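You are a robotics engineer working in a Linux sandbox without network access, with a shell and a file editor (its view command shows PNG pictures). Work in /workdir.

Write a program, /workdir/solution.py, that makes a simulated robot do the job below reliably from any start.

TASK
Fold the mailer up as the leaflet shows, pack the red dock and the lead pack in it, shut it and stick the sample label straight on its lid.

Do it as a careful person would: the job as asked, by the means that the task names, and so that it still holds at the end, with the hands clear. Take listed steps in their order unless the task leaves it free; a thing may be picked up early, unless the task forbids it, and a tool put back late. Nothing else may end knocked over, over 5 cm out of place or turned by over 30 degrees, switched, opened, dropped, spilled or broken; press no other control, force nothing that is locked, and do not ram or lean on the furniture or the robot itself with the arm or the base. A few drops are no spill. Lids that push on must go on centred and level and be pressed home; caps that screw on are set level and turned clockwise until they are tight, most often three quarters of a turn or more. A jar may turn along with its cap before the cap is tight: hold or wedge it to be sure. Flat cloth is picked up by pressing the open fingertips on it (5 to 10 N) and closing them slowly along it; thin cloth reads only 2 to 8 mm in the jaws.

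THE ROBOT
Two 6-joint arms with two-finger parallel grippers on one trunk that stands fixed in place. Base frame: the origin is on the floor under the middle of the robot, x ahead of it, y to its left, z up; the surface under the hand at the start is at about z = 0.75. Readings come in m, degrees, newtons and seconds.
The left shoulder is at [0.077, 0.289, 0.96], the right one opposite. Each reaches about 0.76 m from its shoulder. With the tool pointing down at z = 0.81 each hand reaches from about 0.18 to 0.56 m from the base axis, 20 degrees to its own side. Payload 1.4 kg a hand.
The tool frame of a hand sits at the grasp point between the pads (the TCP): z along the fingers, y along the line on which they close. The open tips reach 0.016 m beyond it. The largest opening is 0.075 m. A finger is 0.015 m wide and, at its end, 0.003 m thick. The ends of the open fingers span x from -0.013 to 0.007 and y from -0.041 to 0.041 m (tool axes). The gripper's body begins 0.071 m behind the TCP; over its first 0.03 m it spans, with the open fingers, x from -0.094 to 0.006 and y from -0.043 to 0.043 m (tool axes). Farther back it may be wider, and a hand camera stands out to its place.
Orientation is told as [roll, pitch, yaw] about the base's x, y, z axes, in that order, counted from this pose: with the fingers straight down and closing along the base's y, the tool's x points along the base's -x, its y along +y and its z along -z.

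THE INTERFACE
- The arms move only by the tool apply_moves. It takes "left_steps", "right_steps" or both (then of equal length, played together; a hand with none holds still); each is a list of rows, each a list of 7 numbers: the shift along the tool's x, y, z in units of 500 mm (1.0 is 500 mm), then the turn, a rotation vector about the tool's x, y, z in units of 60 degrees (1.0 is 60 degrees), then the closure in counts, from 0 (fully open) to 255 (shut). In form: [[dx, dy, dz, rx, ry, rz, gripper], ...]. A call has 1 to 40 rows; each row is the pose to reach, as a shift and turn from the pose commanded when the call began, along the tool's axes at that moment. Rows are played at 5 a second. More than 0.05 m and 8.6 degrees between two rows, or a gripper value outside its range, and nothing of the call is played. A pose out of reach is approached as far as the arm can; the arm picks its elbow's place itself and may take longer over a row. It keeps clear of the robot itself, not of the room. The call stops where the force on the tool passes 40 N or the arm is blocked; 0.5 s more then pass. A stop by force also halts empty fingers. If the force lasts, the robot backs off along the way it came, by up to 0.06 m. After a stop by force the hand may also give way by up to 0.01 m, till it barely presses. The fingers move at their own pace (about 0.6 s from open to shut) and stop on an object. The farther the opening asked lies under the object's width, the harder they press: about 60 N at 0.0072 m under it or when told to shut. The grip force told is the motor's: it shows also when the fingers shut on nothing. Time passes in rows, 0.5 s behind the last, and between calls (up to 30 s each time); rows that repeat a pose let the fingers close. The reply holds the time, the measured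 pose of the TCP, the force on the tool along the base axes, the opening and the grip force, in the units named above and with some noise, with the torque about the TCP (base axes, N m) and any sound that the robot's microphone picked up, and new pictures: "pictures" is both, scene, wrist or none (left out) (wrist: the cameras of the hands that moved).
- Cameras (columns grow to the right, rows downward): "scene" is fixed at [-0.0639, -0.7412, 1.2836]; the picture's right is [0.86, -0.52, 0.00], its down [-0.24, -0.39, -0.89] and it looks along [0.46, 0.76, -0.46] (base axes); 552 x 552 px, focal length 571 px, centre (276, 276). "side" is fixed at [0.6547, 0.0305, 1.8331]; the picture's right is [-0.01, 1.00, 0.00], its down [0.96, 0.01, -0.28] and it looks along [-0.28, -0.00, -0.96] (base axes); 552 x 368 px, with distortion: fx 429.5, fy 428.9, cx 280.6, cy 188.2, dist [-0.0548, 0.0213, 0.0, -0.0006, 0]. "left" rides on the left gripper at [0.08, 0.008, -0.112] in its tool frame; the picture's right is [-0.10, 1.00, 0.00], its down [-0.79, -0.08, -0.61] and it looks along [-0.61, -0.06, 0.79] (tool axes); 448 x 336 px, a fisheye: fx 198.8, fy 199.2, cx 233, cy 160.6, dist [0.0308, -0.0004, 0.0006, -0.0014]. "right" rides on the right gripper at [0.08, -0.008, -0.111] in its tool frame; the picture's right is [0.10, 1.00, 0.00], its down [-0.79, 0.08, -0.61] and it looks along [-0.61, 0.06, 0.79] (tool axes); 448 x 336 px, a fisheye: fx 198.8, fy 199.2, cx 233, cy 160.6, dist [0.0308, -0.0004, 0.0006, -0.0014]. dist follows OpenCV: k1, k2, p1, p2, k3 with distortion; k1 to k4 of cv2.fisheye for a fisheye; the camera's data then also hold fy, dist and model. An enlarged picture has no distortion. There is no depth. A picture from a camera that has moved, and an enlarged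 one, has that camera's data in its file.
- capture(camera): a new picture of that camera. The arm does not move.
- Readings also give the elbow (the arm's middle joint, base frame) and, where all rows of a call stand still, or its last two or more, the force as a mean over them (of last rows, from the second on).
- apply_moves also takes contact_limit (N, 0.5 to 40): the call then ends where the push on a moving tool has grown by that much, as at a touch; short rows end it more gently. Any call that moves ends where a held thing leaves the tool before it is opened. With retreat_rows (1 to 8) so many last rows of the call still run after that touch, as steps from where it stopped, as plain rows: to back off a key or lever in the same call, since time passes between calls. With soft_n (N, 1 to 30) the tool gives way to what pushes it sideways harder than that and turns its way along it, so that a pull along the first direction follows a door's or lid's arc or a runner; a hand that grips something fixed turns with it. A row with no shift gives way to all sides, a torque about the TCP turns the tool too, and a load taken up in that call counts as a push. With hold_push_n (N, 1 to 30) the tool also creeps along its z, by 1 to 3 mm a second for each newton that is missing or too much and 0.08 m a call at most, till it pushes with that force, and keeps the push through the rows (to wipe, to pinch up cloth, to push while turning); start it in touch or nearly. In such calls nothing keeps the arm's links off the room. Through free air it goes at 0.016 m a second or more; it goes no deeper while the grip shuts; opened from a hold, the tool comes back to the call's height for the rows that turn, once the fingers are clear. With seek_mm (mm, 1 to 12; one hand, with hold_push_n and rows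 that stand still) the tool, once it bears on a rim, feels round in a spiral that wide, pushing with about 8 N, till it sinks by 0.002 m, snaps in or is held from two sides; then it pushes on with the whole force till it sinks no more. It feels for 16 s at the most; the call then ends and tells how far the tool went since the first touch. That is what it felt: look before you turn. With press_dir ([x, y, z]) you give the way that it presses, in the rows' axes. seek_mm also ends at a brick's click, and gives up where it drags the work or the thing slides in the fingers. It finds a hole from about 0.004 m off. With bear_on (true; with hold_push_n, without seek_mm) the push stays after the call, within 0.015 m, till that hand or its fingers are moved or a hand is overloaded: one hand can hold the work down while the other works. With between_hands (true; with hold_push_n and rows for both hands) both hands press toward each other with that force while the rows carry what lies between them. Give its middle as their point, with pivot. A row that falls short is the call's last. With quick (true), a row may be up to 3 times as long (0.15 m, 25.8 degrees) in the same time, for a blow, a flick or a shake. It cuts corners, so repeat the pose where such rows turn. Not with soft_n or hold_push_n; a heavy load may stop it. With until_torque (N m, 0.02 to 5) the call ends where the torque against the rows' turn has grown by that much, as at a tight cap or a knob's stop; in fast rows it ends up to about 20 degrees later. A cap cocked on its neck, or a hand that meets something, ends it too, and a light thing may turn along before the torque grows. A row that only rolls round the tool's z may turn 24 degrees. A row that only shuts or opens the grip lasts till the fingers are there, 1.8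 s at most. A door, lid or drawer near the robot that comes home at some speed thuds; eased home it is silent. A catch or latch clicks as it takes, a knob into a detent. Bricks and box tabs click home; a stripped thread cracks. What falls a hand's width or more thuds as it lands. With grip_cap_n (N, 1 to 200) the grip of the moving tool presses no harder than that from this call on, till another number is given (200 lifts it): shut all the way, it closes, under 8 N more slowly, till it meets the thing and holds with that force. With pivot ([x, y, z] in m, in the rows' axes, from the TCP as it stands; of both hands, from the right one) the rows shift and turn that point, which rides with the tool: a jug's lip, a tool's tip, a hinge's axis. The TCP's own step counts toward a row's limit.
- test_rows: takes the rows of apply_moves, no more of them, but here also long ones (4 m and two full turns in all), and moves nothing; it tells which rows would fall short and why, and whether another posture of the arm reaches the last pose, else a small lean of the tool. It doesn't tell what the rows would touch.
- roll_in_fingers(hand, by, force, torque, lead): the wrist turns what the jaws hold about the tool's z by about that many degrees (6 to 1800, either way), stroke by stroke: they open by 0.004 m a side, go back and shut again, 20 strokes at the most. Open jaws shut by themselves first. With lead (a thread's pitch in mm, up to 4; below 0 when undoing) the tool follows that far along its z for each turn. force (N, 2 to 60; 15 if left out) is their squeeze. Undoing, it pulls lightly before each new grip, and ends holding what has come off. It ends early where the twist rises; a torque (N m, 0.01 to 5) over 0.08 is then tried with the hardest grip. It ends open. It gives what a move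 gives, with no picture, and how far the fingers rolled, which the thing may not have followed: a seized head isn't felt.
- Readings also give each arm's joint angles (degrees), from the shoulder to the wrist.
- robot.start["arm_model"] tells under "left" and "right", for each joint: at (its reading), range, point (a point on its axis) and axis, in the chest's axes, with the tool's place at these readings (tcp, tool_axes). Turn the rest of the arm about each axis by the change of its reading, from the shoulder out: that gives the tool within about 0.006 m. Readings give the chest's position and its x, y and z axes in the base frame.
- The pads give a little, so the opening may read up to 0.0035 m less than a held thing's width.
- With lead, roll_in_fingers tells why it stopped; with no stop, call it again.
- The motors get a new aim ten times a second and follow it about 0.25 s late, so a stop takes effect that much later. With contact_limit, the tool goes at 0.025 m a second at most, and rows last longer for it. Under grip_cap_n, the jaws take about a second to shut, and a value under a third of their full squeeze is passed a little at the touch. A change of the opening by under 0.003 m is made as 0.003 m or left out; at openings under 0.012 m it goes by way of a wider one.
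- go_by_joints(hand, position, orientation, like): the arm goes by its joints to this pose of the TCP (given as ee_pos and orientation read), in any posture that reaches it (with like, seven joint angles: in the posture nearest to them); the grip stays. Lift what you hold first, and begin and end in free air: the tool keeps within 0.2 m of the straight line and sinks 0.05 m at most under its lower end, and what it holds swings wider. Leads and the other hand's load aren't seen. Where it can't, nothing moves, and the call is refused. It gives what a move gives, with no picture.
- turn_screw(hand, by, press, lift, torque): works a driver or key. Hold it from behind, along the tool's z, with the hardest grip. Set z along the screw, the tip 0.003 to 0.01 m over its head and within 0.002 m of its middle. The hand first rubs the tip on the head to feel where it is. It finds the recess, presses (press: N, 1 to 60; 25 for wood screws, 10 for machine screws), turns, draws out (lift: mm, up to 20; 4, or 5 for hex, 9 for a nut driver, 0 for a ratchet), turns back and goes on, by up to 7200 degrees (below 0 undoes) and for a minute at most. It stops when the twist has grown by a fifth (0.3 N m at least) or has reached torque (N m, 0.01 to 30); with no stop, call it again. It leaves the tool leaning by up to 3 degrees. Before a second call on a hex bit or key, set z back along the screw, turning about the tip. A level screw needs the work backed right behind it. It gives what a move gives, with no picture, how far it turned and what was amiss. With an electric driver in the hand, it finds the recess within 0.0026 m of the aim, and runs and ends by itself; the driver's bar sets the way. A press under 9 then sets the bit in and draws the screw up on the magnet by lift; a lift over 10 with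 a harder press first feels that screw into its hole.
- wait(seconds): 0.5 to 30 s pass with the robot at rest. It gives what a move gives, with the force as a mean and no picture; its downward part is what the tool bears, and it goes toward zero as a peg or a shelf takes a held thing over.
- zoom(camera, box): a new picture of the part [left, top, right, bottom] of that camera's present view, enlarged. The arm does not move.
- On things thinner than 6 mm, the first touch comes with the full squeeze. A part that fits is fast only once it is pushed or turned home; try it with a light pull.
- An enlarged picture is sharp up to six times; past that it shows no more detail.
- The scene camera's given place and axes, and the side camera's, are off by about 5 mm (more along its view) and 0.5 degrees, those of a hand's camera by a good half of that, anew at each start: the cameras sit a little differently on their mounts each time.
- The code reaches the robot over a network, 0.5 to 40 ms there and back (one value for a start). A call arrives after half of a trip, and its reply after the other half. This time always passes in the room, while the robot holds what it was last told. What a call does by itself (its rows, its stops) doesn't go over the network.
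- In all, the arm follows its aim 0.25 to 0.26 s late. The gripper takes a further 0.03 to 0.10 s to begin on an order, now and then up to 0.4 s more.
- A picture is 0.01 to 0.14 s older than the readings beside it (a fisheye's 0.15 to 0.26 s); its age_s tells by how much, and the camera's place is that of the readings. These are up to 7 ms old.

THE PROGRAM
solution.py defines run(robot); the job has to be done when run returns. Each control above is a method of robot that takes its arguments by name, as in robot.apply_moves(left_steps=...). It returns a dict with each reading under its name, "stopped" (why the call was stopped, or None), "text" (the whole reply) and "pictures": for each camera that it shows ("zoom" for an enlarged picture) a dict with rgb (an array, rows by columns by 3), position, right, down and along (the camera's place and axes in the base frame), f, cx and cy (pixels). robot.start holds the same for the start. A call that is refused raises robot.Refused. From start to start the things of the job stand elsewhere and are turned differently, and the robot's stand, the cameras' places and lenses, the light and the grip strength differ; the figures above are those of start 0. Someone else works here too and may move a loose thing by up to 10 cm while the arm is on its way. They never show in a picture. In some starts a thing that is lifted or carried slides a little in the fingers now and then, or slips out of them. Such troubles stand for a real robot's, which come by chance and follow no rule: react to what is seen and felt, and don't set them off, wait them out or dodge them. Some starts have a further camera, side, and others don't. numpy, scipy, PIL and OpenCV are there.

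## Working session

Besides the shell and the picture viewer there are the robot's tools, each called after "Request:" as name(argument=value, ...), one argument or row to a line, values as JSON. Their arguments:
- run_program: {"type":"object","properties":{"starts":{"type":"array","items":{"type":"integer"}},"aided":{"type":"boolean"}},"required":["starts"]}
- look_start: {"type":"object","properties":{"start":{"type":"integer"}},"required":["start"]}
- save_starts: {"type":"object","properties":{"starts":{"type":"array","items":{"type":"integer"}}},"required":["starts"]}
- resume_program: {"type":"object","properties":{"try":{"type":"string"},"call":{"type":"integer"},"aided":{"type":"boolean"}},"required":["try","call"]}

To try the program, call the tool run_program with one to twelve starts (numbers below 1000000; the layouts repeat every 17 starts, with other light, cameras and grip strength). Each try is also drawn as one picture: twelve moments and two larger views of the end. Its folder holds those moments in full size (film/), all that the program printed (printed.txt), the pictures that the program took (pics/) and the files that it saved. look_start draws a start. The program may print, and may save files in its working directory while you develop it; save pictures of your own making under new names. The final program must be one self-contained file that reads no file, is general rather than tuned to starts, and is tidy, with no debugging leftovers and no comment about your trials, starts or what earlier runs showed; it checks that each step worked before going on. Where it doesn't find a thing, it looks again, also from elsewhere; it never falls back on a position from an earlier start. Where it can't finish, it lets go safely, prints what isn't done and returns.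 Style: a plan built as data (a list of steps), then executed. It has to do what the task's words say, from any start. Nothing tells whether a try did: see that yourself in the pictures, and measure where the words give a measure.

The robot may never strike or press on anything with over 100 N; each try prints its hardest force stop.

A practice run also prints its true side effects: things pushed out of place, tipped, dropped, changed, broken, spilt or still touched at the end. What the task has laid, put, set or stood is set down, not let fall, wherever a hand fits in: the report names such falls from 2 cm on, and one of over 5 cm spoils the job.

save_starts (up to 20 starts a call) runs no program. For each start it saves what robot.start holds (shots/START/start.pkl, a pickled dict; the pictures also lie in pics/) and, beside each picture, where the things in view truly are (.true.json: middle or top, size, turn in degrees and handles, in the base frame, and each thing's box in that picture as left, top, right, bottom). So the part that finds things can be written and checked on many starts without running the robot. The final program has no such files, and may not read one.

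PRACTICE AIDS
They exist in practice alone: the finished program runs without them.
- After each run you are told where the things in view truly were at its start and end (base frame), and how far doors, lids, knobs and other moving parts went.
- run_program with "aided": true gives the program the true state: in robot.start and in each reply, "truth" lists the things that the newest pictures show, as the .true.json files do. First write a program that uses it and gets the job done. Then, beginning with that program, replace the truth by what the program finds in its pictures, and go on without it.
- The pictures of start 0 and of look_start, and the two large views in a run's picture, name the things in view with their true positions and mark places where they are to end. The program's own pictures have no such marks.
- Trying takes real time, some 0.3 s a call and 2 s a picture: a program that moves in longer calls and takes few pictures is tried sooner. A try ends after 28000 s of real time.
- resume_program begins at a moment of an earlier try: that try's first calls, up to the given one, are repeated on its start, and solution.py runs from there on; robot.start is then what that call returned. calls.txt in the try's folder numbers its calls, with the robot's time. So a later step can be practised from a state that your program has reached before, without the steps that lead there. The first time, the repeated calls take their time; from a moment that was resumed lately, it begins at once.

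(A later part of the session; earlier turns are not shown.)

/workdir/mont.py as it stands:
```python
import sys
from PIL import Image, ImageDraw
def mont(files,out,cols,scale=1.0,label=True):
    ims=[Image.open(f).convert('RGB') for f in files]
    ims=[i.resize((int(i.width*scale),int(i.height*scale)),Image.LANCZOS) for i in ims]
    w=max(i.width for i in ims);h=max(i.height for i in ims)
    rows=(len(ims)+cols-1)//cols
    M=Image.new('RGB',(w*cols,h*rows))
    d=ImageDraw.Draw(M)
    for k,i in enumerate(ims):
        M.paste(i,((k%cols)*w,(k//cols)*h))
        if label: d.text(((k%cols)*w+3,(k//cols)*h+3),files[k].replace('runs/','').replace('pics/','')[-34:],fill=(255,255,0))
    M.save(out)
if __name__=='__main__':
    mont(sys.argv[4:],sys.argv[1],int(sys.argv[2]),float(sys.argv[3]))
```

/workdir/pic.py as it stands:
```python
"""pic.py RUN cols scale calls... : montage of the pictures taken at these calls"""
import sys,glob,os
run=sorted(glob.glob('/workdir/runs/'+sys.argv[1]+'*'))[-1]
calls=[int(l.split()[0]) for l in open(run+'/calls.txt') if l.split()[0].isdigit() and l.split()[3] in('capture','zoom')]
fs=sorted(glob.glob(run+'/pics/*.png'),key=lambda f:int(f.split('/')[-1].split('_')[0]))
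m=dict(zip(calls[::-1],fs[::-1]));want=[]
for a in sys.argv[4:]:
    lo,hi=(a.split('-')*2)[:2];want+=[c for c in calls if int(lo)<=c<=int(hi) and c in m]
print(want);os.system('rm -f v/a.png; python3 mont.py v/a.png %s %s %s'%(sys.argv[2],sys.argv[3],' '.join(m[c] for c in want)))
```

```bash
cd /workdir && cat src/k_pack.py | grep -v '# DEV'; ls runs/125_start204/pics | tail -60; tail -70 runs/125_start204/calls.txt
```

```text
# ---------------------------------------------------------------- packing
# Where the fingertips take a thing, its width there, the force of the grip, and its seat in the mailer.
Load = namedtuple('Load', 'spot width force seat')
LOADS = {'pack': Load(mm(-10, 0, 10), 0.036, 14, mm(3, -24, 0)), 'dock': Load(mm(-11, 0, 25), 0.04, 25, mm(3, 26, 0))}
PACKING_LEAN = 26


def taking(arm, T, name, lean):
    load = LOADS[name]

    def at(height, slack, **more):
        return key(load.spot + height * EZ, rot(-EY, lean) @ DOWN, load.width + slack, half=NO_PUSH, **more)
    parts = ([at(0.075, 0.024)], [at(0.04, 0.024, step=0.012), at(0, 0.024)], [], [at(0.02, -0.01), at(0.085, -0.01, step=0.014)])
    return Stroke(arm, T, parts, ([6 * EX], ()), (name, 'tray', 'bench'), reach=0.045)


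def take(rig, name):
    """The hand looks at the thing from right above it, and takes it across its short side, leaning as it must in the mailer if it can."""
    room, load, T = rig.room, LOADS[name], located(rig, name)
    room.things.pop(name, None)
    for lean in (PACKING_LEAN, 12, 38, -2, 50, -16):
        if (stroke := best_of([taking(arm, T @ flat_pose(0, 0, turn, 0), name, lean) for arm in rig.arms.values() for turn in (0, 180)], room)).tight < 0.8:
            break
    else:
        forget(room, name)
        raise NoRoom('no hand gets at the ' + name)
    arm = stroke.arm
    rig.clear_way(rig.other(arm), stroke.bodies())
    stroke.come(rig)
    stroke.frame = found_again(room, close_up(rig, arm, apply(T, load.spot * EZ)), name, stroke.frame)
    stroke.meet(rig)
    rig.settle(arm, 0.0025, 1)
    rig.grip(arm, load.width - 0.01, load.force)
    arm.load, arm.load_line = (name, lean), apply(inv(arm.goal) @ stroke.frame, [mm(x, 0, 0) + load.spot * EZ for x in (-20, 0, 20)])
    forget(room, name)
    stroke.leave(rig)
    check_load(rig, arm)


def check_load(rig, arm):
    rig.flush()
    name = arm.load[0]
    if arm.width < arm.opening + 0.002:
        arm.load = None
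        rig.grip(arm, OPEN)
        raise Trouble('the %s is not in the hand' % name)


def carrier(rig, name):
    return next((arm for arm in rig.arms.values() if arm.load and arm.load[0] == name), None)


def putting(arm, T, name, lean):
    """The thing comes in from the side, is set down and let go."""
    load = LOADS[name]

    def at(height, slack=-0.01, aside=0, **more):
        return key(load.spot + [0, aside, height], rot(-EY, lean) @ DOWN, load.width + slack, half=NO_PUSH, **more)
    parts = ([at(0.088, aside=0.12 * arm.s * (lean == PACKING_LEAN)), at(0.085, step=0.02)], [at(0.012, step=0.012)], [at(-0.004, step=0.004)],
             [at(-0.002, 0.009), at(-0.002, 0.009), at(0.085, 0.009, step=0.014)])
    return Stroke(arm, T, parts, ([1 * EX], ()), ('bench',), sure=0.5)


def packing(arm, room, name):
    return putting(arm, room.M @ shift(LOADS[name].seat), name, PACKING_LEAN)


def putting_aside(arm, room):
    """Puts the load on a free place of the bench that the hand reaches at ease, turned away from its shoulder."""
    yaw, reach = (v.ravel() for v in np.meshgrid(np.arange(-60, 61, 5), np.arange(0.3, 0.46, 0.03)))
    T = flat_pose(*CHAIN[arm.hand][0][0, :2], yaw) @ shift(reach[:, None] * EX)
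    slabs = np.array([BODY['trunk'], *room.things.values(), block(room.M @ shift(0.05 * EX), 0.24, 0.2, 0, 0.1)])
    free = np.minimum(room.free_bench(T[:, :3, 3]), slab_distances(slabs, T[:, :3, 3]).min(0))
    bare = copy.copy(room)
    bare.M = None
    tight = np.max([stroke.tightness(np.zeros((len(T), 1)), bare, moves=T).max(0)
                    for stroke in (putting(arm, np.eye(4), *arm.load), taking(arm, np.eye(4), arm.load[0], PACKING_LEAN))], 0)
    return putting(arm, T[(np.minimum(free, 0.075) - abs(yaw) / 6000 - 0.03 * tight ** 4).argmax()], *arm.load)


def set_down(rig, stroke, into_mailer=False):
    arm, name = stroke.arm, stroke.arm.load[0]
    rig.clear_way(rig.other(arm), stroke.bodies())
    stroke.come(rig)
    check_load(rig, arm)
    if into_mailer:
        stroke.sight(rig)
    stroke.meet(rig)
    if not stroke.work(rig):
        raise Trouble('the %s does not go down' % name)
    arm.load = None
    stroke.leave(rig)
    note_thing(rig.room, name, stroke.frame)
    rig.grip(arm, OPEN)


def pack(rig, name):
    """A thing that had to be taken with another lean is first set down where it can be taken anew."""
    if not carrier(rig, name):
        take(rig, name)
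    room, arm = rig.room, carrier(rig, name)
    if arm.load[1] != PACKING_LEAN:
        return set_down(rig, putting_aside(arm, room).choose(room))
    stroke = packing(arm, room, name).choose(room)
    if stroke.tight < 0.9 or not make_room(rig, [stroke], stroke.tight):
        set_down(rig, stroke, True)


def look_inside(rig):
    """Notes what lies in its place in the mailer, clear of the wings and the tuck."""
    look(rig)
    room, clues = rig.room, look_down(rig, rig.room.M, 0.02)
    for name in LOADS:
        if not carrier(rig, name) and (T := find_thing(clues, name)) is not None and gap(T, room.M)[0] < 0.15:
            note_thing(room, name, T)
            room.packed.discard(name)
            if (abs(apply(inv(room.M) @ T, SHAPES[name]) - mm(11, 0, 0))[:, :2] < mm(50, 63)).all():
                room.packed.add(name)
                forget(room, name)


def look_at_lid(rig):
    """The open box's rim can pass for a shut lid, but not while the dock is to be seen."""
    room = rig.room
    look(rig)
    if room.folds['lid'] > 80 and find_thing(look_down(rig, room.M, 0.02), 'dock') is not None:
        room.folds['lid'], room.worked = 0.0, dict(SHUT_LID)
        look(rig)
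652_left.json
652_left.png
653_zoom.json
653_zoom.png
655_right.json
655_right.png
656_zoom.json
656_zoom.png
659_left.json
659_left.png
660_right.json
660_right.png
661_zoom.json
661_zoom.png
663_left.json
663_left.png
664_zoom.json
664_zoom.png
666_left.json
666_left.png
667_zoom.json
667_zoom.png
670_left.json
670_left.png
671_right.json
671_right.png
672_zoom.json
672_zoom.png
674_left.json
674_left.png
675_zoom.json
675_zoom.png
677_right.json
677_right.png
678_zoom.json
678_zoom.png
682_left.json
682_left.png
683_right.json
683_right.png
684_zoom.json
684_zoom.png
686_left.json
686_left.png
687_zoom.json
687_zoom.png
689_left.json
689_left.png
690_zoom.json
690_zoom.png
693_left.json
693_left.png
694_right.json
694_right.png
695_zoom.json
695_zoom.png
697_left.json
697_left.png
698_zoom.json
698_zoom.png
581 1052.8 s capture
582 1052.8 s capture
583 1052.9 s zoom
584 1055.5 s apply_moves
585 1055.6 s capture
586 1055.6 s zoom
587 1059.1 s apply_moves
588 1059.1 s capture
589 1059.1 s zoom
590 1061.7 s apply_moves
591 1062.4 s apply_moves
592 1064.9 s apply_moves
593 1067.0 s apply_moves
594 1071.6 s apply_moves
595 1072.4 s apply_moves
596 1074.2 s apply_moves
597 1075.9 s apply_moves
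598 1078.5 s apply_moves
599 1078.5 s capture
600 1078.5 s capture
601 1078.6 s zoom
602 1081.2 s apply_moves
603 1081.2 s capture
604 1081.2 s zoom
605 1085.5 s apply_moves
606 1085.5 s capture
607 1085.5 s zoom
608 1087.4 s apply_moves
609 1090.0 s apply_moves
610 1090.0 s capture
611 1090.0 s capture
612 1090.1 s zoom
613 1092.7 s apply_moves
614 1092.7 s capture
615 1092.7 s zoom
616 1095.9 s apply_moves
617 1095.9 s capture
618 1095.9 s zoom
619 1097.8 s apply_moves
620 1099.9 s apply_moves
621 1099.9 s capture
622 1100.0 s capture
623 1100.0 s zoom
624 1102.7 s apply_moves
625 1102.7 s capture
626 1102.7 s zoom
627 1107.0 s apply_moves
628 1107.0 s capture
629 1107.0 s zoom
630 1108.9 s apply_moves
631 1111.5 s apply_moves
632 1111.5 s capture
633 1111.5 s capture
634 1111.6 s zoom
635 1114.2 s apply_moves
636 1114.2 s capture
637 1114.2 s zoom
638 1117.3 s apply_moves
639 1117.3 s capture
640 1117.4 s zoom
641 1119.2 s apply_moves
642 1121.4 s apply_moves
643 1121.4 s capture
644 1121.4 s capture
645 1121.5 s zoom
646 1124.1 s apply_moves
647 1124.1 s capture
648 1124.2 s zoom
649 1127.3 s apply_moves
650 1129.2 s apply_moves
```

View /workdir/runs/125_start204/film.png

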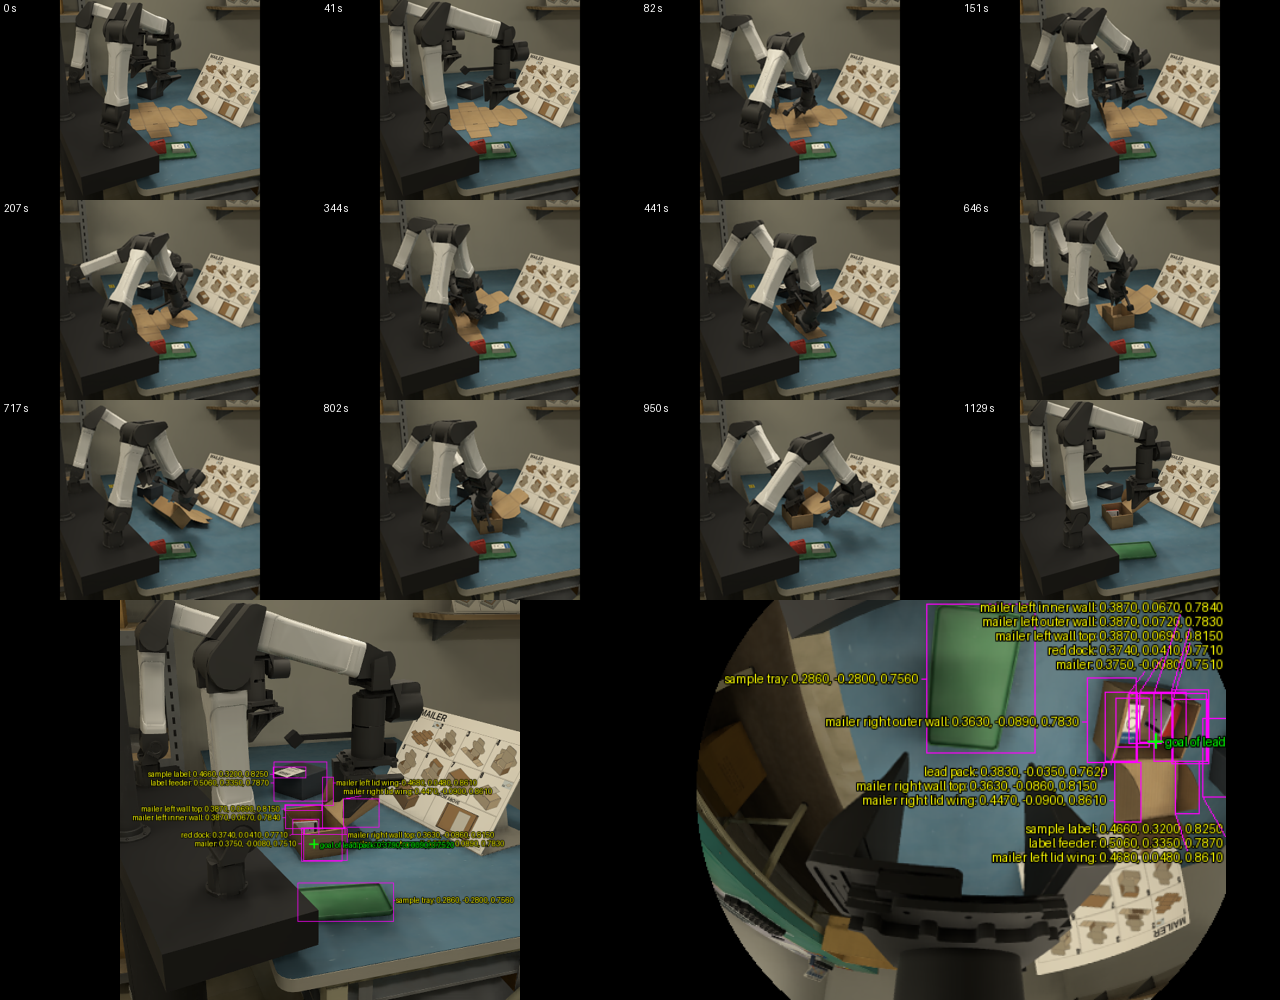

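```bash
cd /workdir && ls runs/125_start204 | head; sed -n 545,582p runs/125_start204/calls.txt; rm -f v/a.png; python3 pic.py 125_start204 5 0.7 555-590
```

```text
calls.txt
film
film.png
pics
printed.txt
solution.py
545 999.4 s zoom
546 1002.5 s apply_moves
547 1002.5 s capture
548 1002.5 s zoom
549 1005.3 s apply_moves
550 1006.1 s apply_moves
551 1008.8 s apply_moves
552 1010.9 s apply_moves
553 1013.8 s apply_moves
554 1014.9 s apply_moves
555 1014.9 s capture
556 1015.7 s apply_moves
557 1016.4 s apply_moves
558 1017.1 s apply_moves
559 1019.8 s apply_moves
560 1022.3 s apply_moves
561 1023.9 s apply_moves
562 1026.4 s apply_moves
563 1026.4 s capture
564 1026.5 s capture
565 1026.5 s zoom
566 1029.1 s apply_moves
567 1029.1 s capture
568 1029.1 s zoom
569 1033.6 s apply_moves
570 1033.6 s capture
571 1033.6 s zoom
572 1035.9 s apply_moves
573 1036.7 s apply_moves
574 1039.1 s apply_moves
575 1041.2 s apply_moves
576 1043.3 s apply_moves
577 1046.0 s apply_moves
578 1048.5 s apply_moves
579 1050.0 s apply_moves
580 1052.8 s apply_moves
581 1052.8 s capture
582 1052.8 s capture
[555, 563, 564, 565, 567, 568, 570, 571, 581, 582, 583, 585, 586, 588, 589]
```

View /workdir/v/a.png

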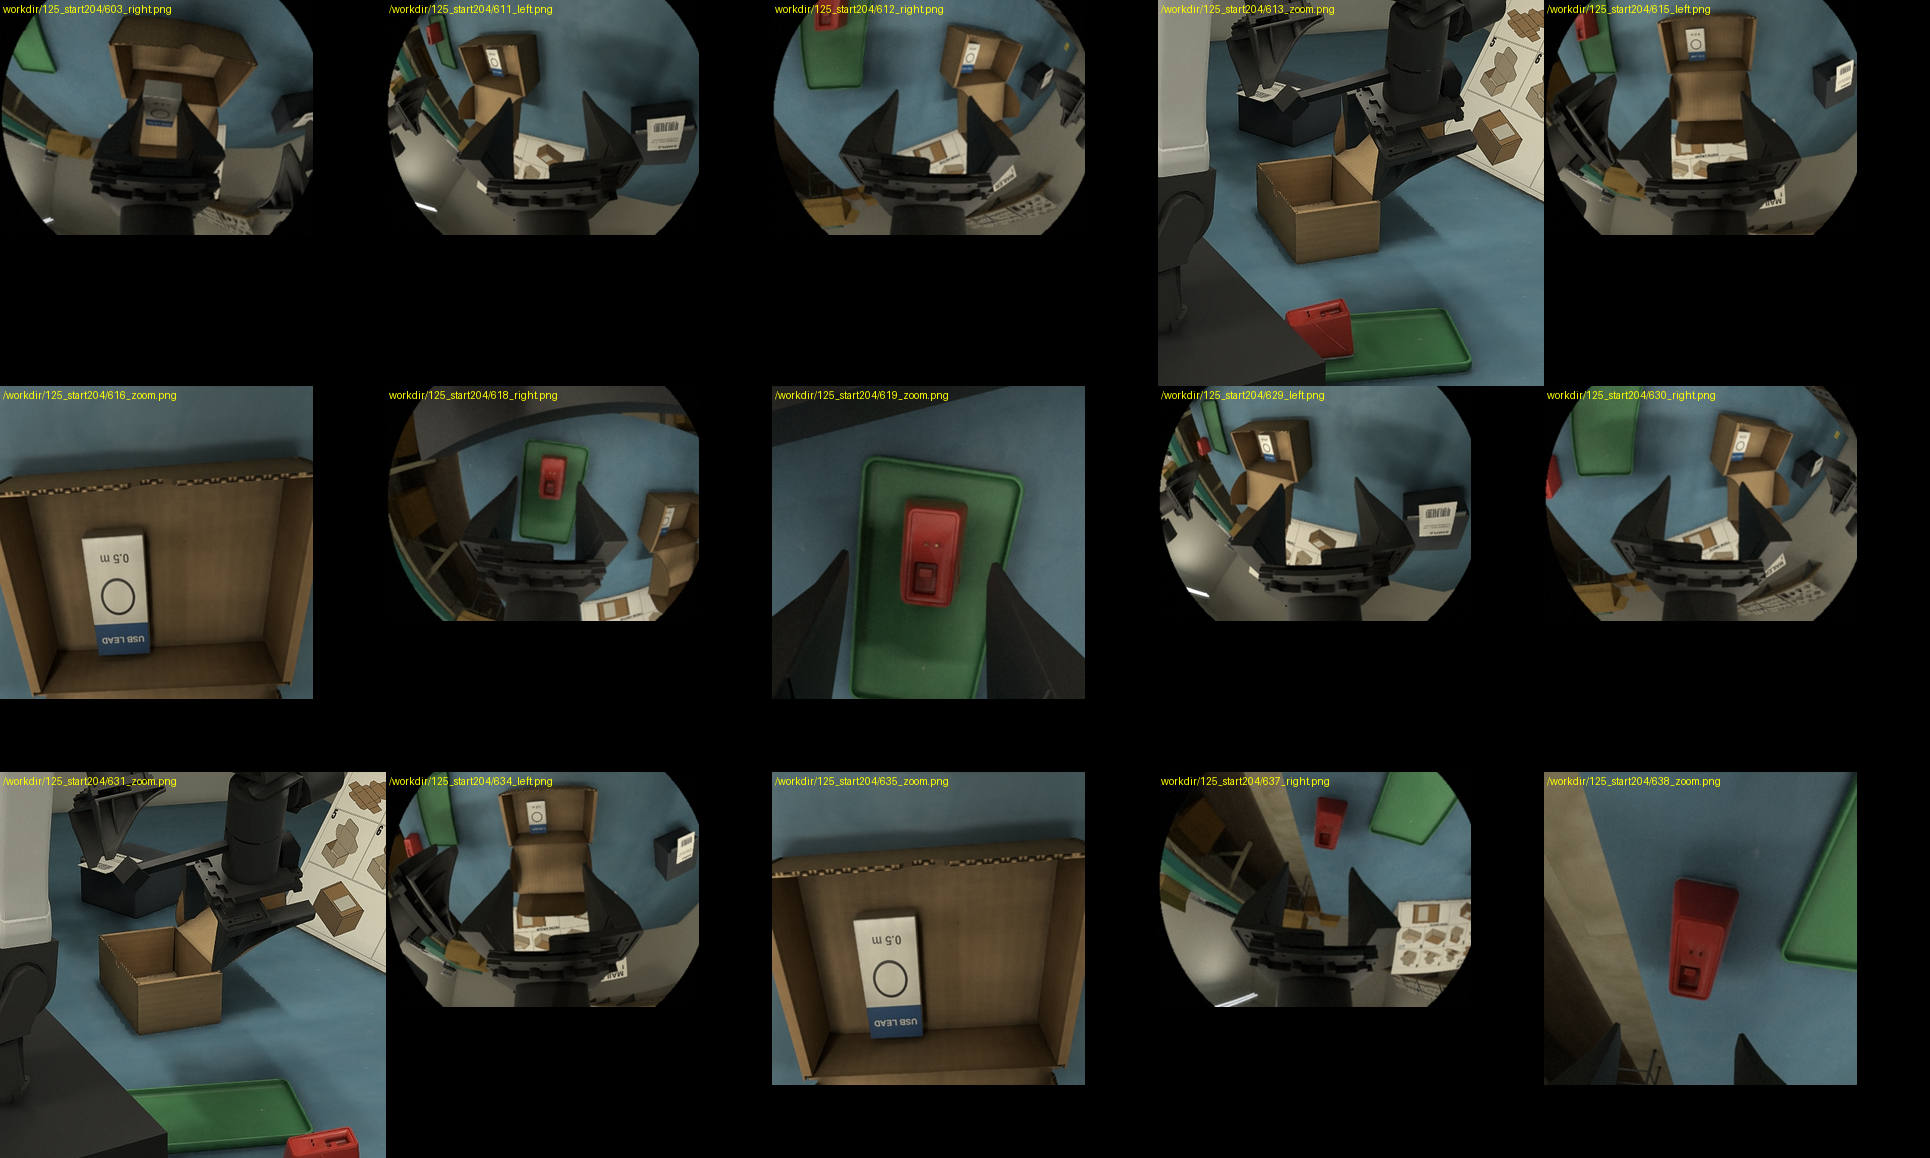

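```bash
cd /workdir && rm -f v/a.png; python3 pic.py 125_start204 4 0.9 588-612; cat src/h_stroke.py | grep -v '# DEV'
```

```text
[588, 589, 599, 600, 601, 603, 604, 606, 607, 610, 611, 612]
# ---------------------------------------------------------------- strokes
PAD, TIPS = mm(5.5, 0, 0), mm(5.5, 2.5, 0)       # half the size of a pad's end and of the shut fingertips


def key(point, axes, opening=SHUT, push=NO_PUSH, folds=None, finger=0, half=TIPS, toward=-EZ, against=None, share=0.0,
        back=0.0, moved=np.eye(4), step=0.008, ways=(), feel=(), squeeze=None):
    """One moment of a stroke: the hand, turned like axes, has its fingertips at point.

    finger (1 or -1) means the inner end of one finger instead. Of a patch of that half size, the corner is meant that
    leads toward; against is a panel's slab that the fingers must stay behind. share blends the stroke's first and
    last free turn, back draws the hand back along its fingers, and moved then carries the whole pose along.
    step is how far a row goes on the way there; ways are the directions in which the work holds the hand back,
    and feel those in which a touch tells where the work truly is."""
    return dict(point=np.array(point, float), axes=axes, opening=opening, push=wrench(push), folds=folds or {},
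                finger=finger, half=half, toward=toward, against=against, share=share, back=back, moved=moved, step=step, squeeze=squeeze,
                ways=np.reshape(ways, (-1, 3)), feel=np.reshape(feel, (-1, 3)))


def overlap(k, R, p):
    """How far the fingers reach through the panel that they push."""
    balls = np.concatenate([(FINGER + [0, k['opening'] / 2, 0, 0]) * [1, s, 1, 1] for s in (1, -1) if s * k['finger'] >= 0])
    centres = apply(pose(R, p), balls[:, :3])
    beside = np.maximum((centres @ k['against'][:8, :3].T + k['against'][:8, 3]).max(-1) - 0.003, 0)
    return np.maximum(((centres - k['point']) @ k['toward'] + balls[:, 3] - 0.001 - 3 * beside).max(-1), 0)


class Stroke:
    """A hand's way, told in the frame of the work, with some freedom in how the hand is turned.

    It comes through free air, meets the work, works and leaves: four lists of keys.
    freedom holds rotation vectors (degrees) for its beginning and its end; slide holds shifts of the whole way.
    sure is how well the hand's own picture must show the mailer where it is expected.
    A kind of stroke that has been tried again and again gives way to other kinds."""

    def __init__(self, arm, frame, parts, freedom, touching, slide=(), reach=0.03, sure=0.12):
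        self.arm, self.frame, self.keys, self.touching, self.reach = arm, frame, sum(parts, []), touching, reach
        self.meets, self.works, self.leaves, _ = np.cumsum([len(part) for part in parts])
        self.freedom = [np.radians(np.reshape(f, (-1, 3))) for f in freedom]
        self.slide = np.reshape(slide, (-1, 3))
        self.size = sum(map(len, self.freedom)) + len(self.slide)
        self.x, self.price, self.kind, self.sure = np.zeros(self.size), np.full(self.size, 0.03), None, sure
        self.openings = np.array([k['opening'] for k in self.keys])

    @property
    def pushes(self):
        return np.array([k['push'] for k in self.keys]) @ np.kron(np.eye(2), self.frame[:3, :3].T)

    def poses(self, X=None):
        if X is None:
            return self.poses(self.x[None])[:, 0]
        first, change, slide = np.split(2 * np.tanh(X / 2), np.cumsum([len(f) for f in self.freedom]), 1)
        first, poses = rv(first @ self.freedom[0]), []
        for k in self.keys:
            R = (rv(k['share'] * change @ self.freedom[1]) @ first if k['share'] else first) @ k['axes']
            corner = k['finger'] * k['opening'] / 2 * EY + k['half'] * np.tanh(8 * k['toward'] @ R)
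            p = k['point'] + slide @ self.slide - turned(R, corner)
            if k['against'] is not None:
                p = p - overlap(k, R, p)[:, None] * k['toward']
            poses.append(self.frame @ k['moved'] @ pose(R, p - k['back'] * R[..., 2]))
        return np.array(poses)

    def play(self, rig, first, last=None):
        part = slice(first, last)
        if self.keys[part]:
            steps = np.array([k['step'] for k in self.keys[part]])
            rig.move(self.arm, self.poses()[part], self.openings[part], self.pushes[part], steps, 5.0)

    def come(self, rig):
        rig.travel(self.arm, self.poses()[0], self.openings[0])
        self.arm.at_work = True
        self.play(rig, 1, self.meets)

    def sight(self, rig):
        """Corrects the way by what the hand's own camera sees of the mailer."""
        rig.calm(self.arm)
        self.frame = inv(hand_error(rig, self.arm, self.sure)) @ self.frame
        self.play(rig, self.meets - 1, self.meets)
        rig.settle(self.arm, 0.0025, 2)

    def meet(self, rig):
        arm = self.arm
        for n in range(self.meets, self.works):
            self.play(rig, n, n + 1)
            feel = self.keys[n]['feel'] @ self.frame[:3, :3].T
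            for _ in range(3 * len(feel)):
                rig.flush()
                short = np.clip(feel @ (arm.pose - arm.goal)[:3, 3], -0.005, 0.005)
                self.frame = shift(short @ feel) @ self.frame
                if short.min() > -0.001 or len(feel) > 1:
                    break
                self.play(rig, n, n + 1)

    def begin(self, rig):
        if self.tight > 0.9:
            raise NoRoom('there is no room for the %s hand' % self.arm.hand)
        self.come(rig)
        self.sight(rig)
        self.meet(rig)

    def work(self, rig):
        """Plays key by key, pushing on harder where the hand is held back. False if the hand lost its way."""
        arm, poses, extra = self.arm, self.poses(), np.zeros(3)
        for n in range(self.works, self.leaves):
            k = self.keys[n]
            ways = k['ways'] @ self.frame[:3, :3].T
            extra, rig.squeeze = ways @ extra @ ways, k['squeeze'] or rig.squeeze
            for _ in range(3 if n == self.leaves - 1 else 1):
                rig.move(arm, poses[n], k['opening'], self.pushes[n] + wrench(extra), k['step'], 5.0)
                rig.flush()
                miss = (arm.goal - arm.pose)[:3, 3]
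                if norm(miss) > 0.025:
                    return False
                leads = give(arm.hand, arm.aim, ways)
                extra = np.clip(ways @ extra + 0.8 * np.linalg.solve(leads * STIFFNESS @ leads.T, ways @ miss), -5, 5) @ ways
                if norm(ways @ miss) < 0.003:
                    break
        return True

    def leave(self, rig):
        if self.arm.at_work:
            self.play(rig, self.leaves)
        self.arm.at_work = False

    def bodies(self):
        return self.arm.bodies(self.poses(), self.openings, self.pushes)

    def tightness(self, X, room, others=None, weight=1.0, moves=None):
        """How tight the way is at each key: 0 with room to spare, 1 at a touch or a joint's stop."""
        arm, tight = self.arm, []
        for n, (k, T, push) in enumerate(zip(self.keys, self.poses(X), self.pushes)):
            q = ik(arm.hand, T if moves is None else moves @ T)
            balls, led = arm_balls(arm.hand, q, k['opening']), q - arm.offset + give(arm.hand, q, push)
            touching = self.touching if self.meets <= n < len(self.keys) - 1 else ()
            leading = arm_balls(arm.hand, led, k['opening'])
            parts = [room.crowding(balls, k['folds'], touching, self.reach, moves), strain(q - arm.offset), strain(led), near_trunk(leading)]
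            if k['against'] is None:
                parts.append(1 - T[:, :3, 2] @ (self.frame @ k['moved'])[:3, :3] @ k['toward'] / 0.15)
            if others is not None:
                parts += [weight * others.crowding(balls), weight * others.crowding(leading)]
            tight.append(np.max(parts, 0))
        return np.array(tight)

    def choose(self, room, others=None, weight=1.0, spread=1.0):
        """Picks the free turns that leave the most room; others is the other arm's sweep."""
        def cost(X):
            tight = self.tightness(X, room, others, weight) ** 2
            return tight.max(0) + 0.3 * tight.mean(0) + X ** 2 @ self.price
        self.cost, self.x = search(cost, self.size, self.x, count=40, rounds=5, spread=spread)
        self.cost += np.clip(0.25 * (room.tried[self.kind] - 1), 0, 0.5) + 0.01 * room.tried[self.kind]
        self.tight = self.tightness(self.x[None], room, others).max()
        return self


def best_of(strokes, room, others=None):
    return min((s.choose(room, others) for s in strokes), key=lambda s: s.cost)


def plan_pair(room, strokes, holds):
    """The best stroke of one hand together with a hold of the other."""
    pairs, strokes = [], sorted((s.choose(room) for s in strokes), key=lambda s: s.cost)
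    for attempt in range(4):
        for stroke in map(copy.copy, strokes):
            if pairs and stroke.cost > pairs[0][0] - 0.05:
                break
            hold = holds(stroke)
            if attempt % 2:
                stroke.choose(room, Sweep(hold.choose(room).bodies()), 0.2)
            for weight in (0.3, 1.0):
                hold.choose(room, Sweep(stroke.bodies()), weight, 0.8)
                stroke.choose(room, Sweep(hold.bodies()), weight, 0.7)
                if hold.tight < 0.3:
                    break
            hold.tight = hold.tightness(hold.x[None], room, Sweep(stroke.bodies())).max()
            pairs = sorted(pairs + [(stroke.cost + hold.cost, stroke, hold)], key=lambda pair: pair[0])
        _, stroke, hold = pairs[0]
        if not 0.5 + 0.1 * attempt < max(stroke.tight, hold.tight) < 2.5 - 0.5 * attempt:
            break
    return stroke, hold
```

View /workdir/v/a.png

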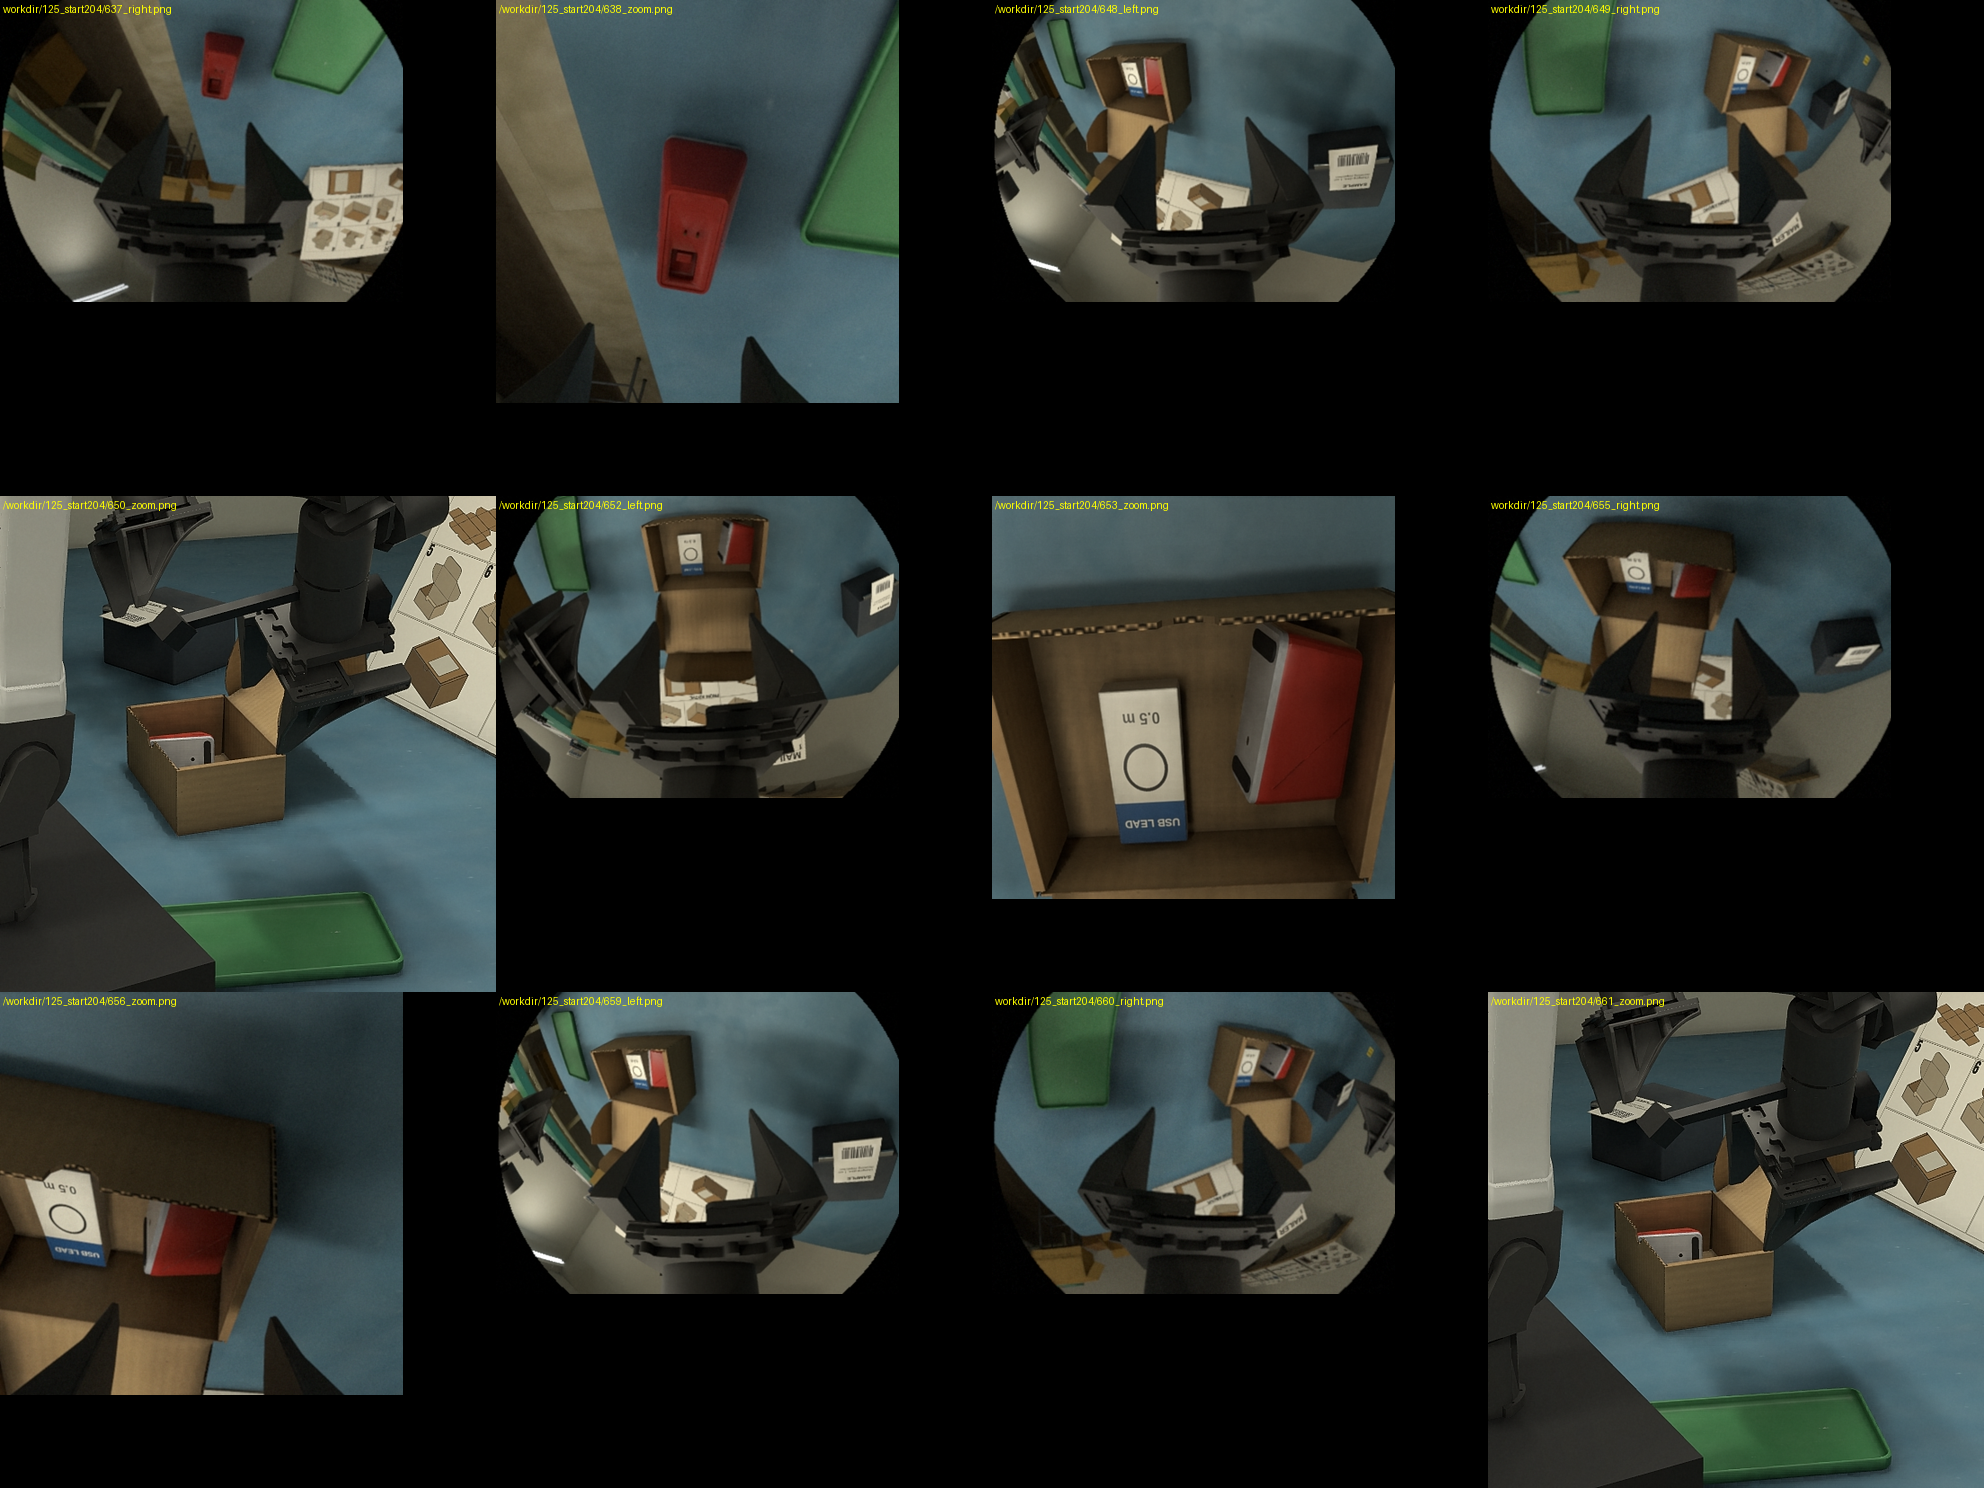

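```bash
cd /workdir && cat src/g_zsurvey.py | grep -v '# DEV'
```

```text
# ---------------------------------------------------------------- the other things
# Each has a frame on the bench, with x along its long side.
def tier(length, width, z):
    return np.array([[x * length / 2, y * width / 2, z] for x in (-1, 1) for y in (-1, 1)]) / 1000


def reds(view):
    return [view.smooth[..., 0] > level * view.smooth[..., 1:].max(-1) + 5 for level in (1.25, 1.55, 1.9)]


def whites(view):
    low, high = view.smooth.min(-1), view.smooth.max(-1)
    return [(low > level) & (low > 0.72 * high) for level in (70, 100, 130, 160, 195)]


def sheets(view):
    """What is white, with and without narrow strips, such as the feeder's shiny bar."""
    masks, width = whites(view), 2 * round(0.0045 * view.f[0] / max(view.T[2, 3] - TABLE_Z - 0.06, 0.08)) + 1
    for mask in map(np.uint8, masks[:]):
        cv2.drawContours(mask, cv2.findContours(mask, cv2.RETR_EXTERNAL, cv2.CHAIN_APPROX_NONE)[0], -1, 1, cv2.FILLED)
        disc = cv2.getStructuringElement(cv2.MORPH_ELLIPSE, (width, width))
        masks.append(mask & cv2.dilate(cv2.morphologyEx(mask, cv2.MORPH_OPEN, disc), np.ones((3, 3)), iterations=width // 12) > 0)
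    return masks


def tint(view, T, xs, ys, z):
    return view.colours(view.project(apply(T, [mm(x, y, z) for x in xs for y in ys]))).mean(0) + 1


def too_brown(view, T):
    """Card in warm light comes near the dock's hue, but not near its depth."""
    red, green, _ = tint(view, T, (-15, 0, 15), (-8, 8), 35)
    return 1.0 if red < 1.7 * green else -0.001


def lacks_stripe(view, T):
    """The pack's top is white but for a deep blue end."""
    _, green, blue = tint(view, T, (-32, -18), (-9, 0, 9), 23) / tint(view, T, (-8, 20), (-12, 12), 23)
    return 0.005 * max(1.55 - blue / green, 0)


def off_feeder(view, T):
    """The label lies on a dark feeder, and the end with the bar code stands out, toward the worker."""
    bars, gap_in_text, feeder = (tint(view, T, xs, range(-16, 17, 2), 75).sum() for xs in ((-23, -20, -17), (17, 20, 23), (52, 60, 68)))
    return 0.001 * (bars > gap_in_text) + (feeder > 0.5 * gap_in_text or T[:2, 0] @ T[:2, 3] < 0)


# The corners of each thing, and the looks that it may have: an outline in some colours, and what speaks against it.
SHAPES = {'tray': np.r_[tier(196, 106, 0), tier(196, 106, 12)], 'pack': np.r_[tier(70, 36, 3), tier(70, 36, 23)],
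          'dock': np.r_[tier(60, 40, 9), tier(55, 30, 43)[:2], tier(55, 29, 52)[2:]], 'label': tier(80, 60, 75)}
LOOKS = {'dock': [(SHAPES['dock'], reds, too_brown)], 'label': [(SHAPES['label'], sheets, off_feeder)],
         'pack': [(tier(49, 36, 23) + mm(10.5, 0, 0), whites, lacks_stripe), (tier(70, 36, 22), whites, lambda *_: 0.0018)]}
TRAY_MASK = np.pad(np.ones((39, 21)), ((10, 10), (19, 19)))
IN_REACH = [(x, y, 0) for y in (-0.42, -0.25, -0.08, 0.08, 0.25, 0.42) for x in (0.32, 0.48)]
BESIDE = [(0.16, -0.52, -70), (0.16, 0.52, 70)]


def outlines(clue, masks):
    found = []
    for mask in masks(clue.view):
        mask = cv2.morphologyEx(np.uint8(mask & (clue.maps[..., 2] > 0)), cv2.MORPH_CLOSE, np.ones((3, 3)))
        found += cv2.findContours(cv2.morphologyEx(mask, cv2.MORPH_OPEN, np.ones((3, 3))), cv2.RETR_EXTERNAL, cv2.CHAIN_APPROX_NONE)[0]
    return [outline[:, 0] for outline in found if len(outline) > 40]


def fit_outline(view, outline, corners):
    """The place of a convex thing that would show that outline, and the misfit (m)."""
    eye, rays = view.T[:3, 3], view.rays(outline[::len(outline) // 80 + 1]) @ view.T[:3, :3].T
    middle = view.on_plane(outline.mean(0), TABLE_Z + corners[:, 2].mean())
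    if not (-0.1 < middle[0] < 0.85 and abs(middle[1]) < 0.8) or rays[:, 2].max() > -0.15:
        return None, 1.0
    across, distance = pointing(middle - eye, view.T[:3, 0]), norm(middle - eye)

    def flat(rays):
        rays = rays @ across
        return distance * rays[:, :2] / rays[:, 2:]

    def placed(x):
        return flat_pose(*x) @ shift(-corners.mean(0) * [1, 1, 0])

    def hull(x):
        return ConvexHull(flat(apply(placed(x), corners) - eye))

    def misfit(x):
        sides = hull(x).equations
        return (seen @ sides[:, :2].T + sides[:, 2]).max(1) + 0.5 * distance / view.f[0]
    seen = flat(rays)
    if not 0.6 < cv2.contourArea(np.float32(1000 * seen)) / 1e6 / hull([*middle[:2], 45]).volume < 1.6:
        return None, 1.0
    firsts = sorted(([*middle[:2], yaw] for yaw in range(-180, 180, 24)), key=lambda x: np.minimum(abs(misfit(x)), 0.008).mean())
    fit = min((least_squares(misfit, x, x_scale=[1, 1, 1500], loss='cauchy', f_scale=0.001, max_nfev=12) for x in firsts[:3]), key=lambda fit: fit.cost)
    return placed(fit.x), np.minimum(abs(fit.fun), 0.005).mean()


def find_thing(clues, name):
    """Where the pictures show a thing best, or None."""
    found = [(0.0038, None)]
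    for c in clues:
        for corners, masks, doubt in LOOKS[name]:
            for outline in outlines(c, masks):
                T, misfit = fit_outline(c.view, outline, corners)
                if T is not None:
                    found += [(misfit + norm(T[:3, 3] - c.view.T[:3, 3]) / c.view.f[0] + doubt(c.view, place), place)
                              for place in (T, T @ turn_about(corners.mean(0), EZ, 180))]
    return min(found, key=lambda f: f[0])[1]


def note_thing(room, name, T):
    """The arms keep off the room beside the robot that lies farther out than the feeder: it is not looked at."""
    room.places[name] = T
    length, width, height = SHAPES[name].max(0)
    room.things[name] = block(T, 2 * length + 0.004, 2 * width + 0.004, -0.05, height + 0.003)
    if name == 'label':
        room.places['feeder'], room.things['feeder'] = T, block(T @ shift(mm(43, 0, 0)), 0.118, 0.12, -0.05, 0.075)
        room.keep_off['unseen'] = block(shift([T[0, 3] - 0.65, max(T[1, 3] + 0.12, 0.375) + 0.5, 0]), 1, 1, 0, 2)


def depth_within(mask):
    return BENCH_CELL * (cv2.distanceTransform(np.uint8(mask), cv2.DIST_L2, 3) - cv2.distanceTransform(1 - np.uint8(mask), cv2.DIST_L2, 3))


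def note_leaflet(room, grid, hidden, light):
    """The leaflet is what hides most of the bench behind something light. It leans away from the mailer."""
    labels = cv2.connectedComponents(hidden)[1]
    areas = np.bincount(labels[light & (labels > 0)], minlength=1) * BENCH_CELL ** 2
    if areas.max() > 0.005:
        outline = cv2.convexHull(np.float32(grid[labels == areas.argmax(), :2]))
        corners = (cv2.approxPolyDP(outline, slack, True)[:, 0] for slack in np.arange(0.002, 0.1, 0.002))
        planes = slab(next(few for few in corners if len(few) <= 8), 0, TABLE_Z + 0.26)
        planes += np.outer(0.58 * planes[:, :2] @ max(planes[:8], key=room.M[:, 3].dot)[:2], [0, 0, 1, -TABLE_Z])
        room.keep_off['leaflet'] = planes / norm(planes[:, :3])[:, None]


def map_bench(room, clues):
    """How far each spot of the bench lies from its edge and from all that stands on it, the same with the air before it, and where it is best to work."""
    grid = BENCH_CORNER + BENCH_CELL * np.stack(np.meshgrid(np.arange(120), np.arange(200), [0], indexing='ij'), -1)[:, :, 0]
    _, bench, clear, *_ = np.stack([c.at(c.view.project(grid)) for c in clues], 1)
    under = slab_distances(PANEL_SLABS @ inv(all_poses(room.M, room.folds)), grid).min(0) < 0.012
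    free = cv2.morphologyEx(np.uint8((bench * clear).any(0) | under), cv2.MORPH_OPEN, np.ones((3, 3)))
    labels = cv2.connectedComponents(free)[1]
    free, within = labels == np.median(labels[under]), np.zeros_like(free)
    cv2.fillConvexPoly(within, cv2.convexHull(np.argwhere(free.T)), 1)
    room.bench = depth_within(cv2.morphologyEx(within & (free | ~clear.any(0)), cv2.MORPH_CLOSE, np.ones((5, 5))))
    before = np.max([room.free_bench(share * grid) for share in np.linspace(0.3, 1, 15)], 0) < 0.012
    room.open = depth_within((room.bench > 0) | before)
    room.middle = min(grid[depth_within(within) > 0.08, :2], key=lambda spot: norm(spot - [0.375, 0]))
    light = (clear * [c.view.colours(c.view.project(grid)).min(-1) for c in clues]).max(0)
    note_leaflet(room, grid, within & (room.bench < -0.01), light > 1.5 * np.median(light[free]))


def overview(rig, swing=0):
    """Pictures of the whole bench from both raised hands and from the fixed cameras."""
    for arm in rig.arms.values():
        with contextlib.suppress(Trouble):
            rig.travel(arm, home_pose(arm) @ pose(rot(EZ, swing * arm.s), np.zeros(3)), None if arm.load else OPEN)
            rig.calm(arm)
    views = [rig.hand_view(arm) for arm in rig.arms.values()]
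    for camera, known in rig.fixed.items():
        views.append(rig.view(camera))
        views[-1].T = known.T
    return [clues_of(rig, view) for view in views]


def survey(rig):
    if rig.room.M is None:
        return
    room, clues = rig.room, overview(rig, 25) + overview(rig, -15)
    tray, score = find_flat([c.view for c in clues], TRAY_MASK, 0.008, is_green, lambda rgb: is_card(rgb) | is_bench(rgb))
    if score > 0.35:
        note_thing(room, 'tray', tray)
    for name in LOOKS:
        if name not in room.packed and (T := find_thing(clues, name)) is not None:
            note_thing(room, name, T)
    if room.bench is None:
        map_bench(room, clues)


def close_up(rig, arm, point, radius=0.07):
    """A hand's picture, whole and enlarged round a point."""
    rig.calm(arm)
    whole = rig.hand_view(arm)
    clues = [clues_of(rig, view) for view in (whole, rig.hand_view(arm, box_round(whole, point, radius)))]
    return clues


def look_down(rig, T, height, radius=0.065):
    """Close pictures from above of what stands at T and is so high."""
    arm = nearest_arm(rig, T)
    arm = rig.other(arm) if arm.load else arm
    if not rig.other(arm).load and (above := rig.free_pose(arm, T @ pose(DOWN, mm(20, 0, 190)))) is not None:
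        with contextlib.suppress(Trouble):
            rig.clear_way(rig.other(arm), arm.bodies(above, OPEN, NO_PUSH))
            rig.travel(arm, above)
    return close_up(rig, arm, apply(T, height * EZ), radius)


def located(rig, name):
    """Where a thing is. If that is not known, the hands look round anew, then closely at the tray and all over the bench."""
    room = rig.room
    if name not in room.places:
        survey(rig)
    spots = [(*room.places['tray'][:2, 3], 0)] if name in LOADS and 'tray' in room.places else []
    for spot in (flat_pose(*place) for place in spots + IN_REACH[::1 if name in LOADS else -1] + BESIDE):
        if name not in room.places and room.free_bench(spot[None, :3, 3])[0] > -0.1:
            if (T := find_thing(look_down(rig, spot, 0.02, 0.11), name)) is not None:
                note_thing(room, name, T)
    if name not in room.places:
        raise Trouble('the %s is not to be seen' % name)
    return room.places[name]


def forget(room, name):
    room.places.pop(name, None)
    room.things.pop(name, None)


def found_again(room, clues, name, expected):
    """A thing's exact place in close pictures, if that is about where it was expected."""
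    if (T := find_thing(clues, name)) is None:
        forget(room, name)
        raise Trouble('the %s is gone' % name)
    T = T @ flat_pose(0, 0, 180 * (T[:3, 0] @ expected[:3, 0] < 0), 0)
    note_thing(room, name, T)
    if max(np.divide(gap(T, expected), (0.02, 20))) > 1:
        raise Trouble('the %s is not where it was' % name)
    return T


def nearest_arm(rig, T):
    return min(rig.arms.values(), key=lambda arm: norm(T[:3, 3] - CHAIN[arm.hand][0][0]))
```

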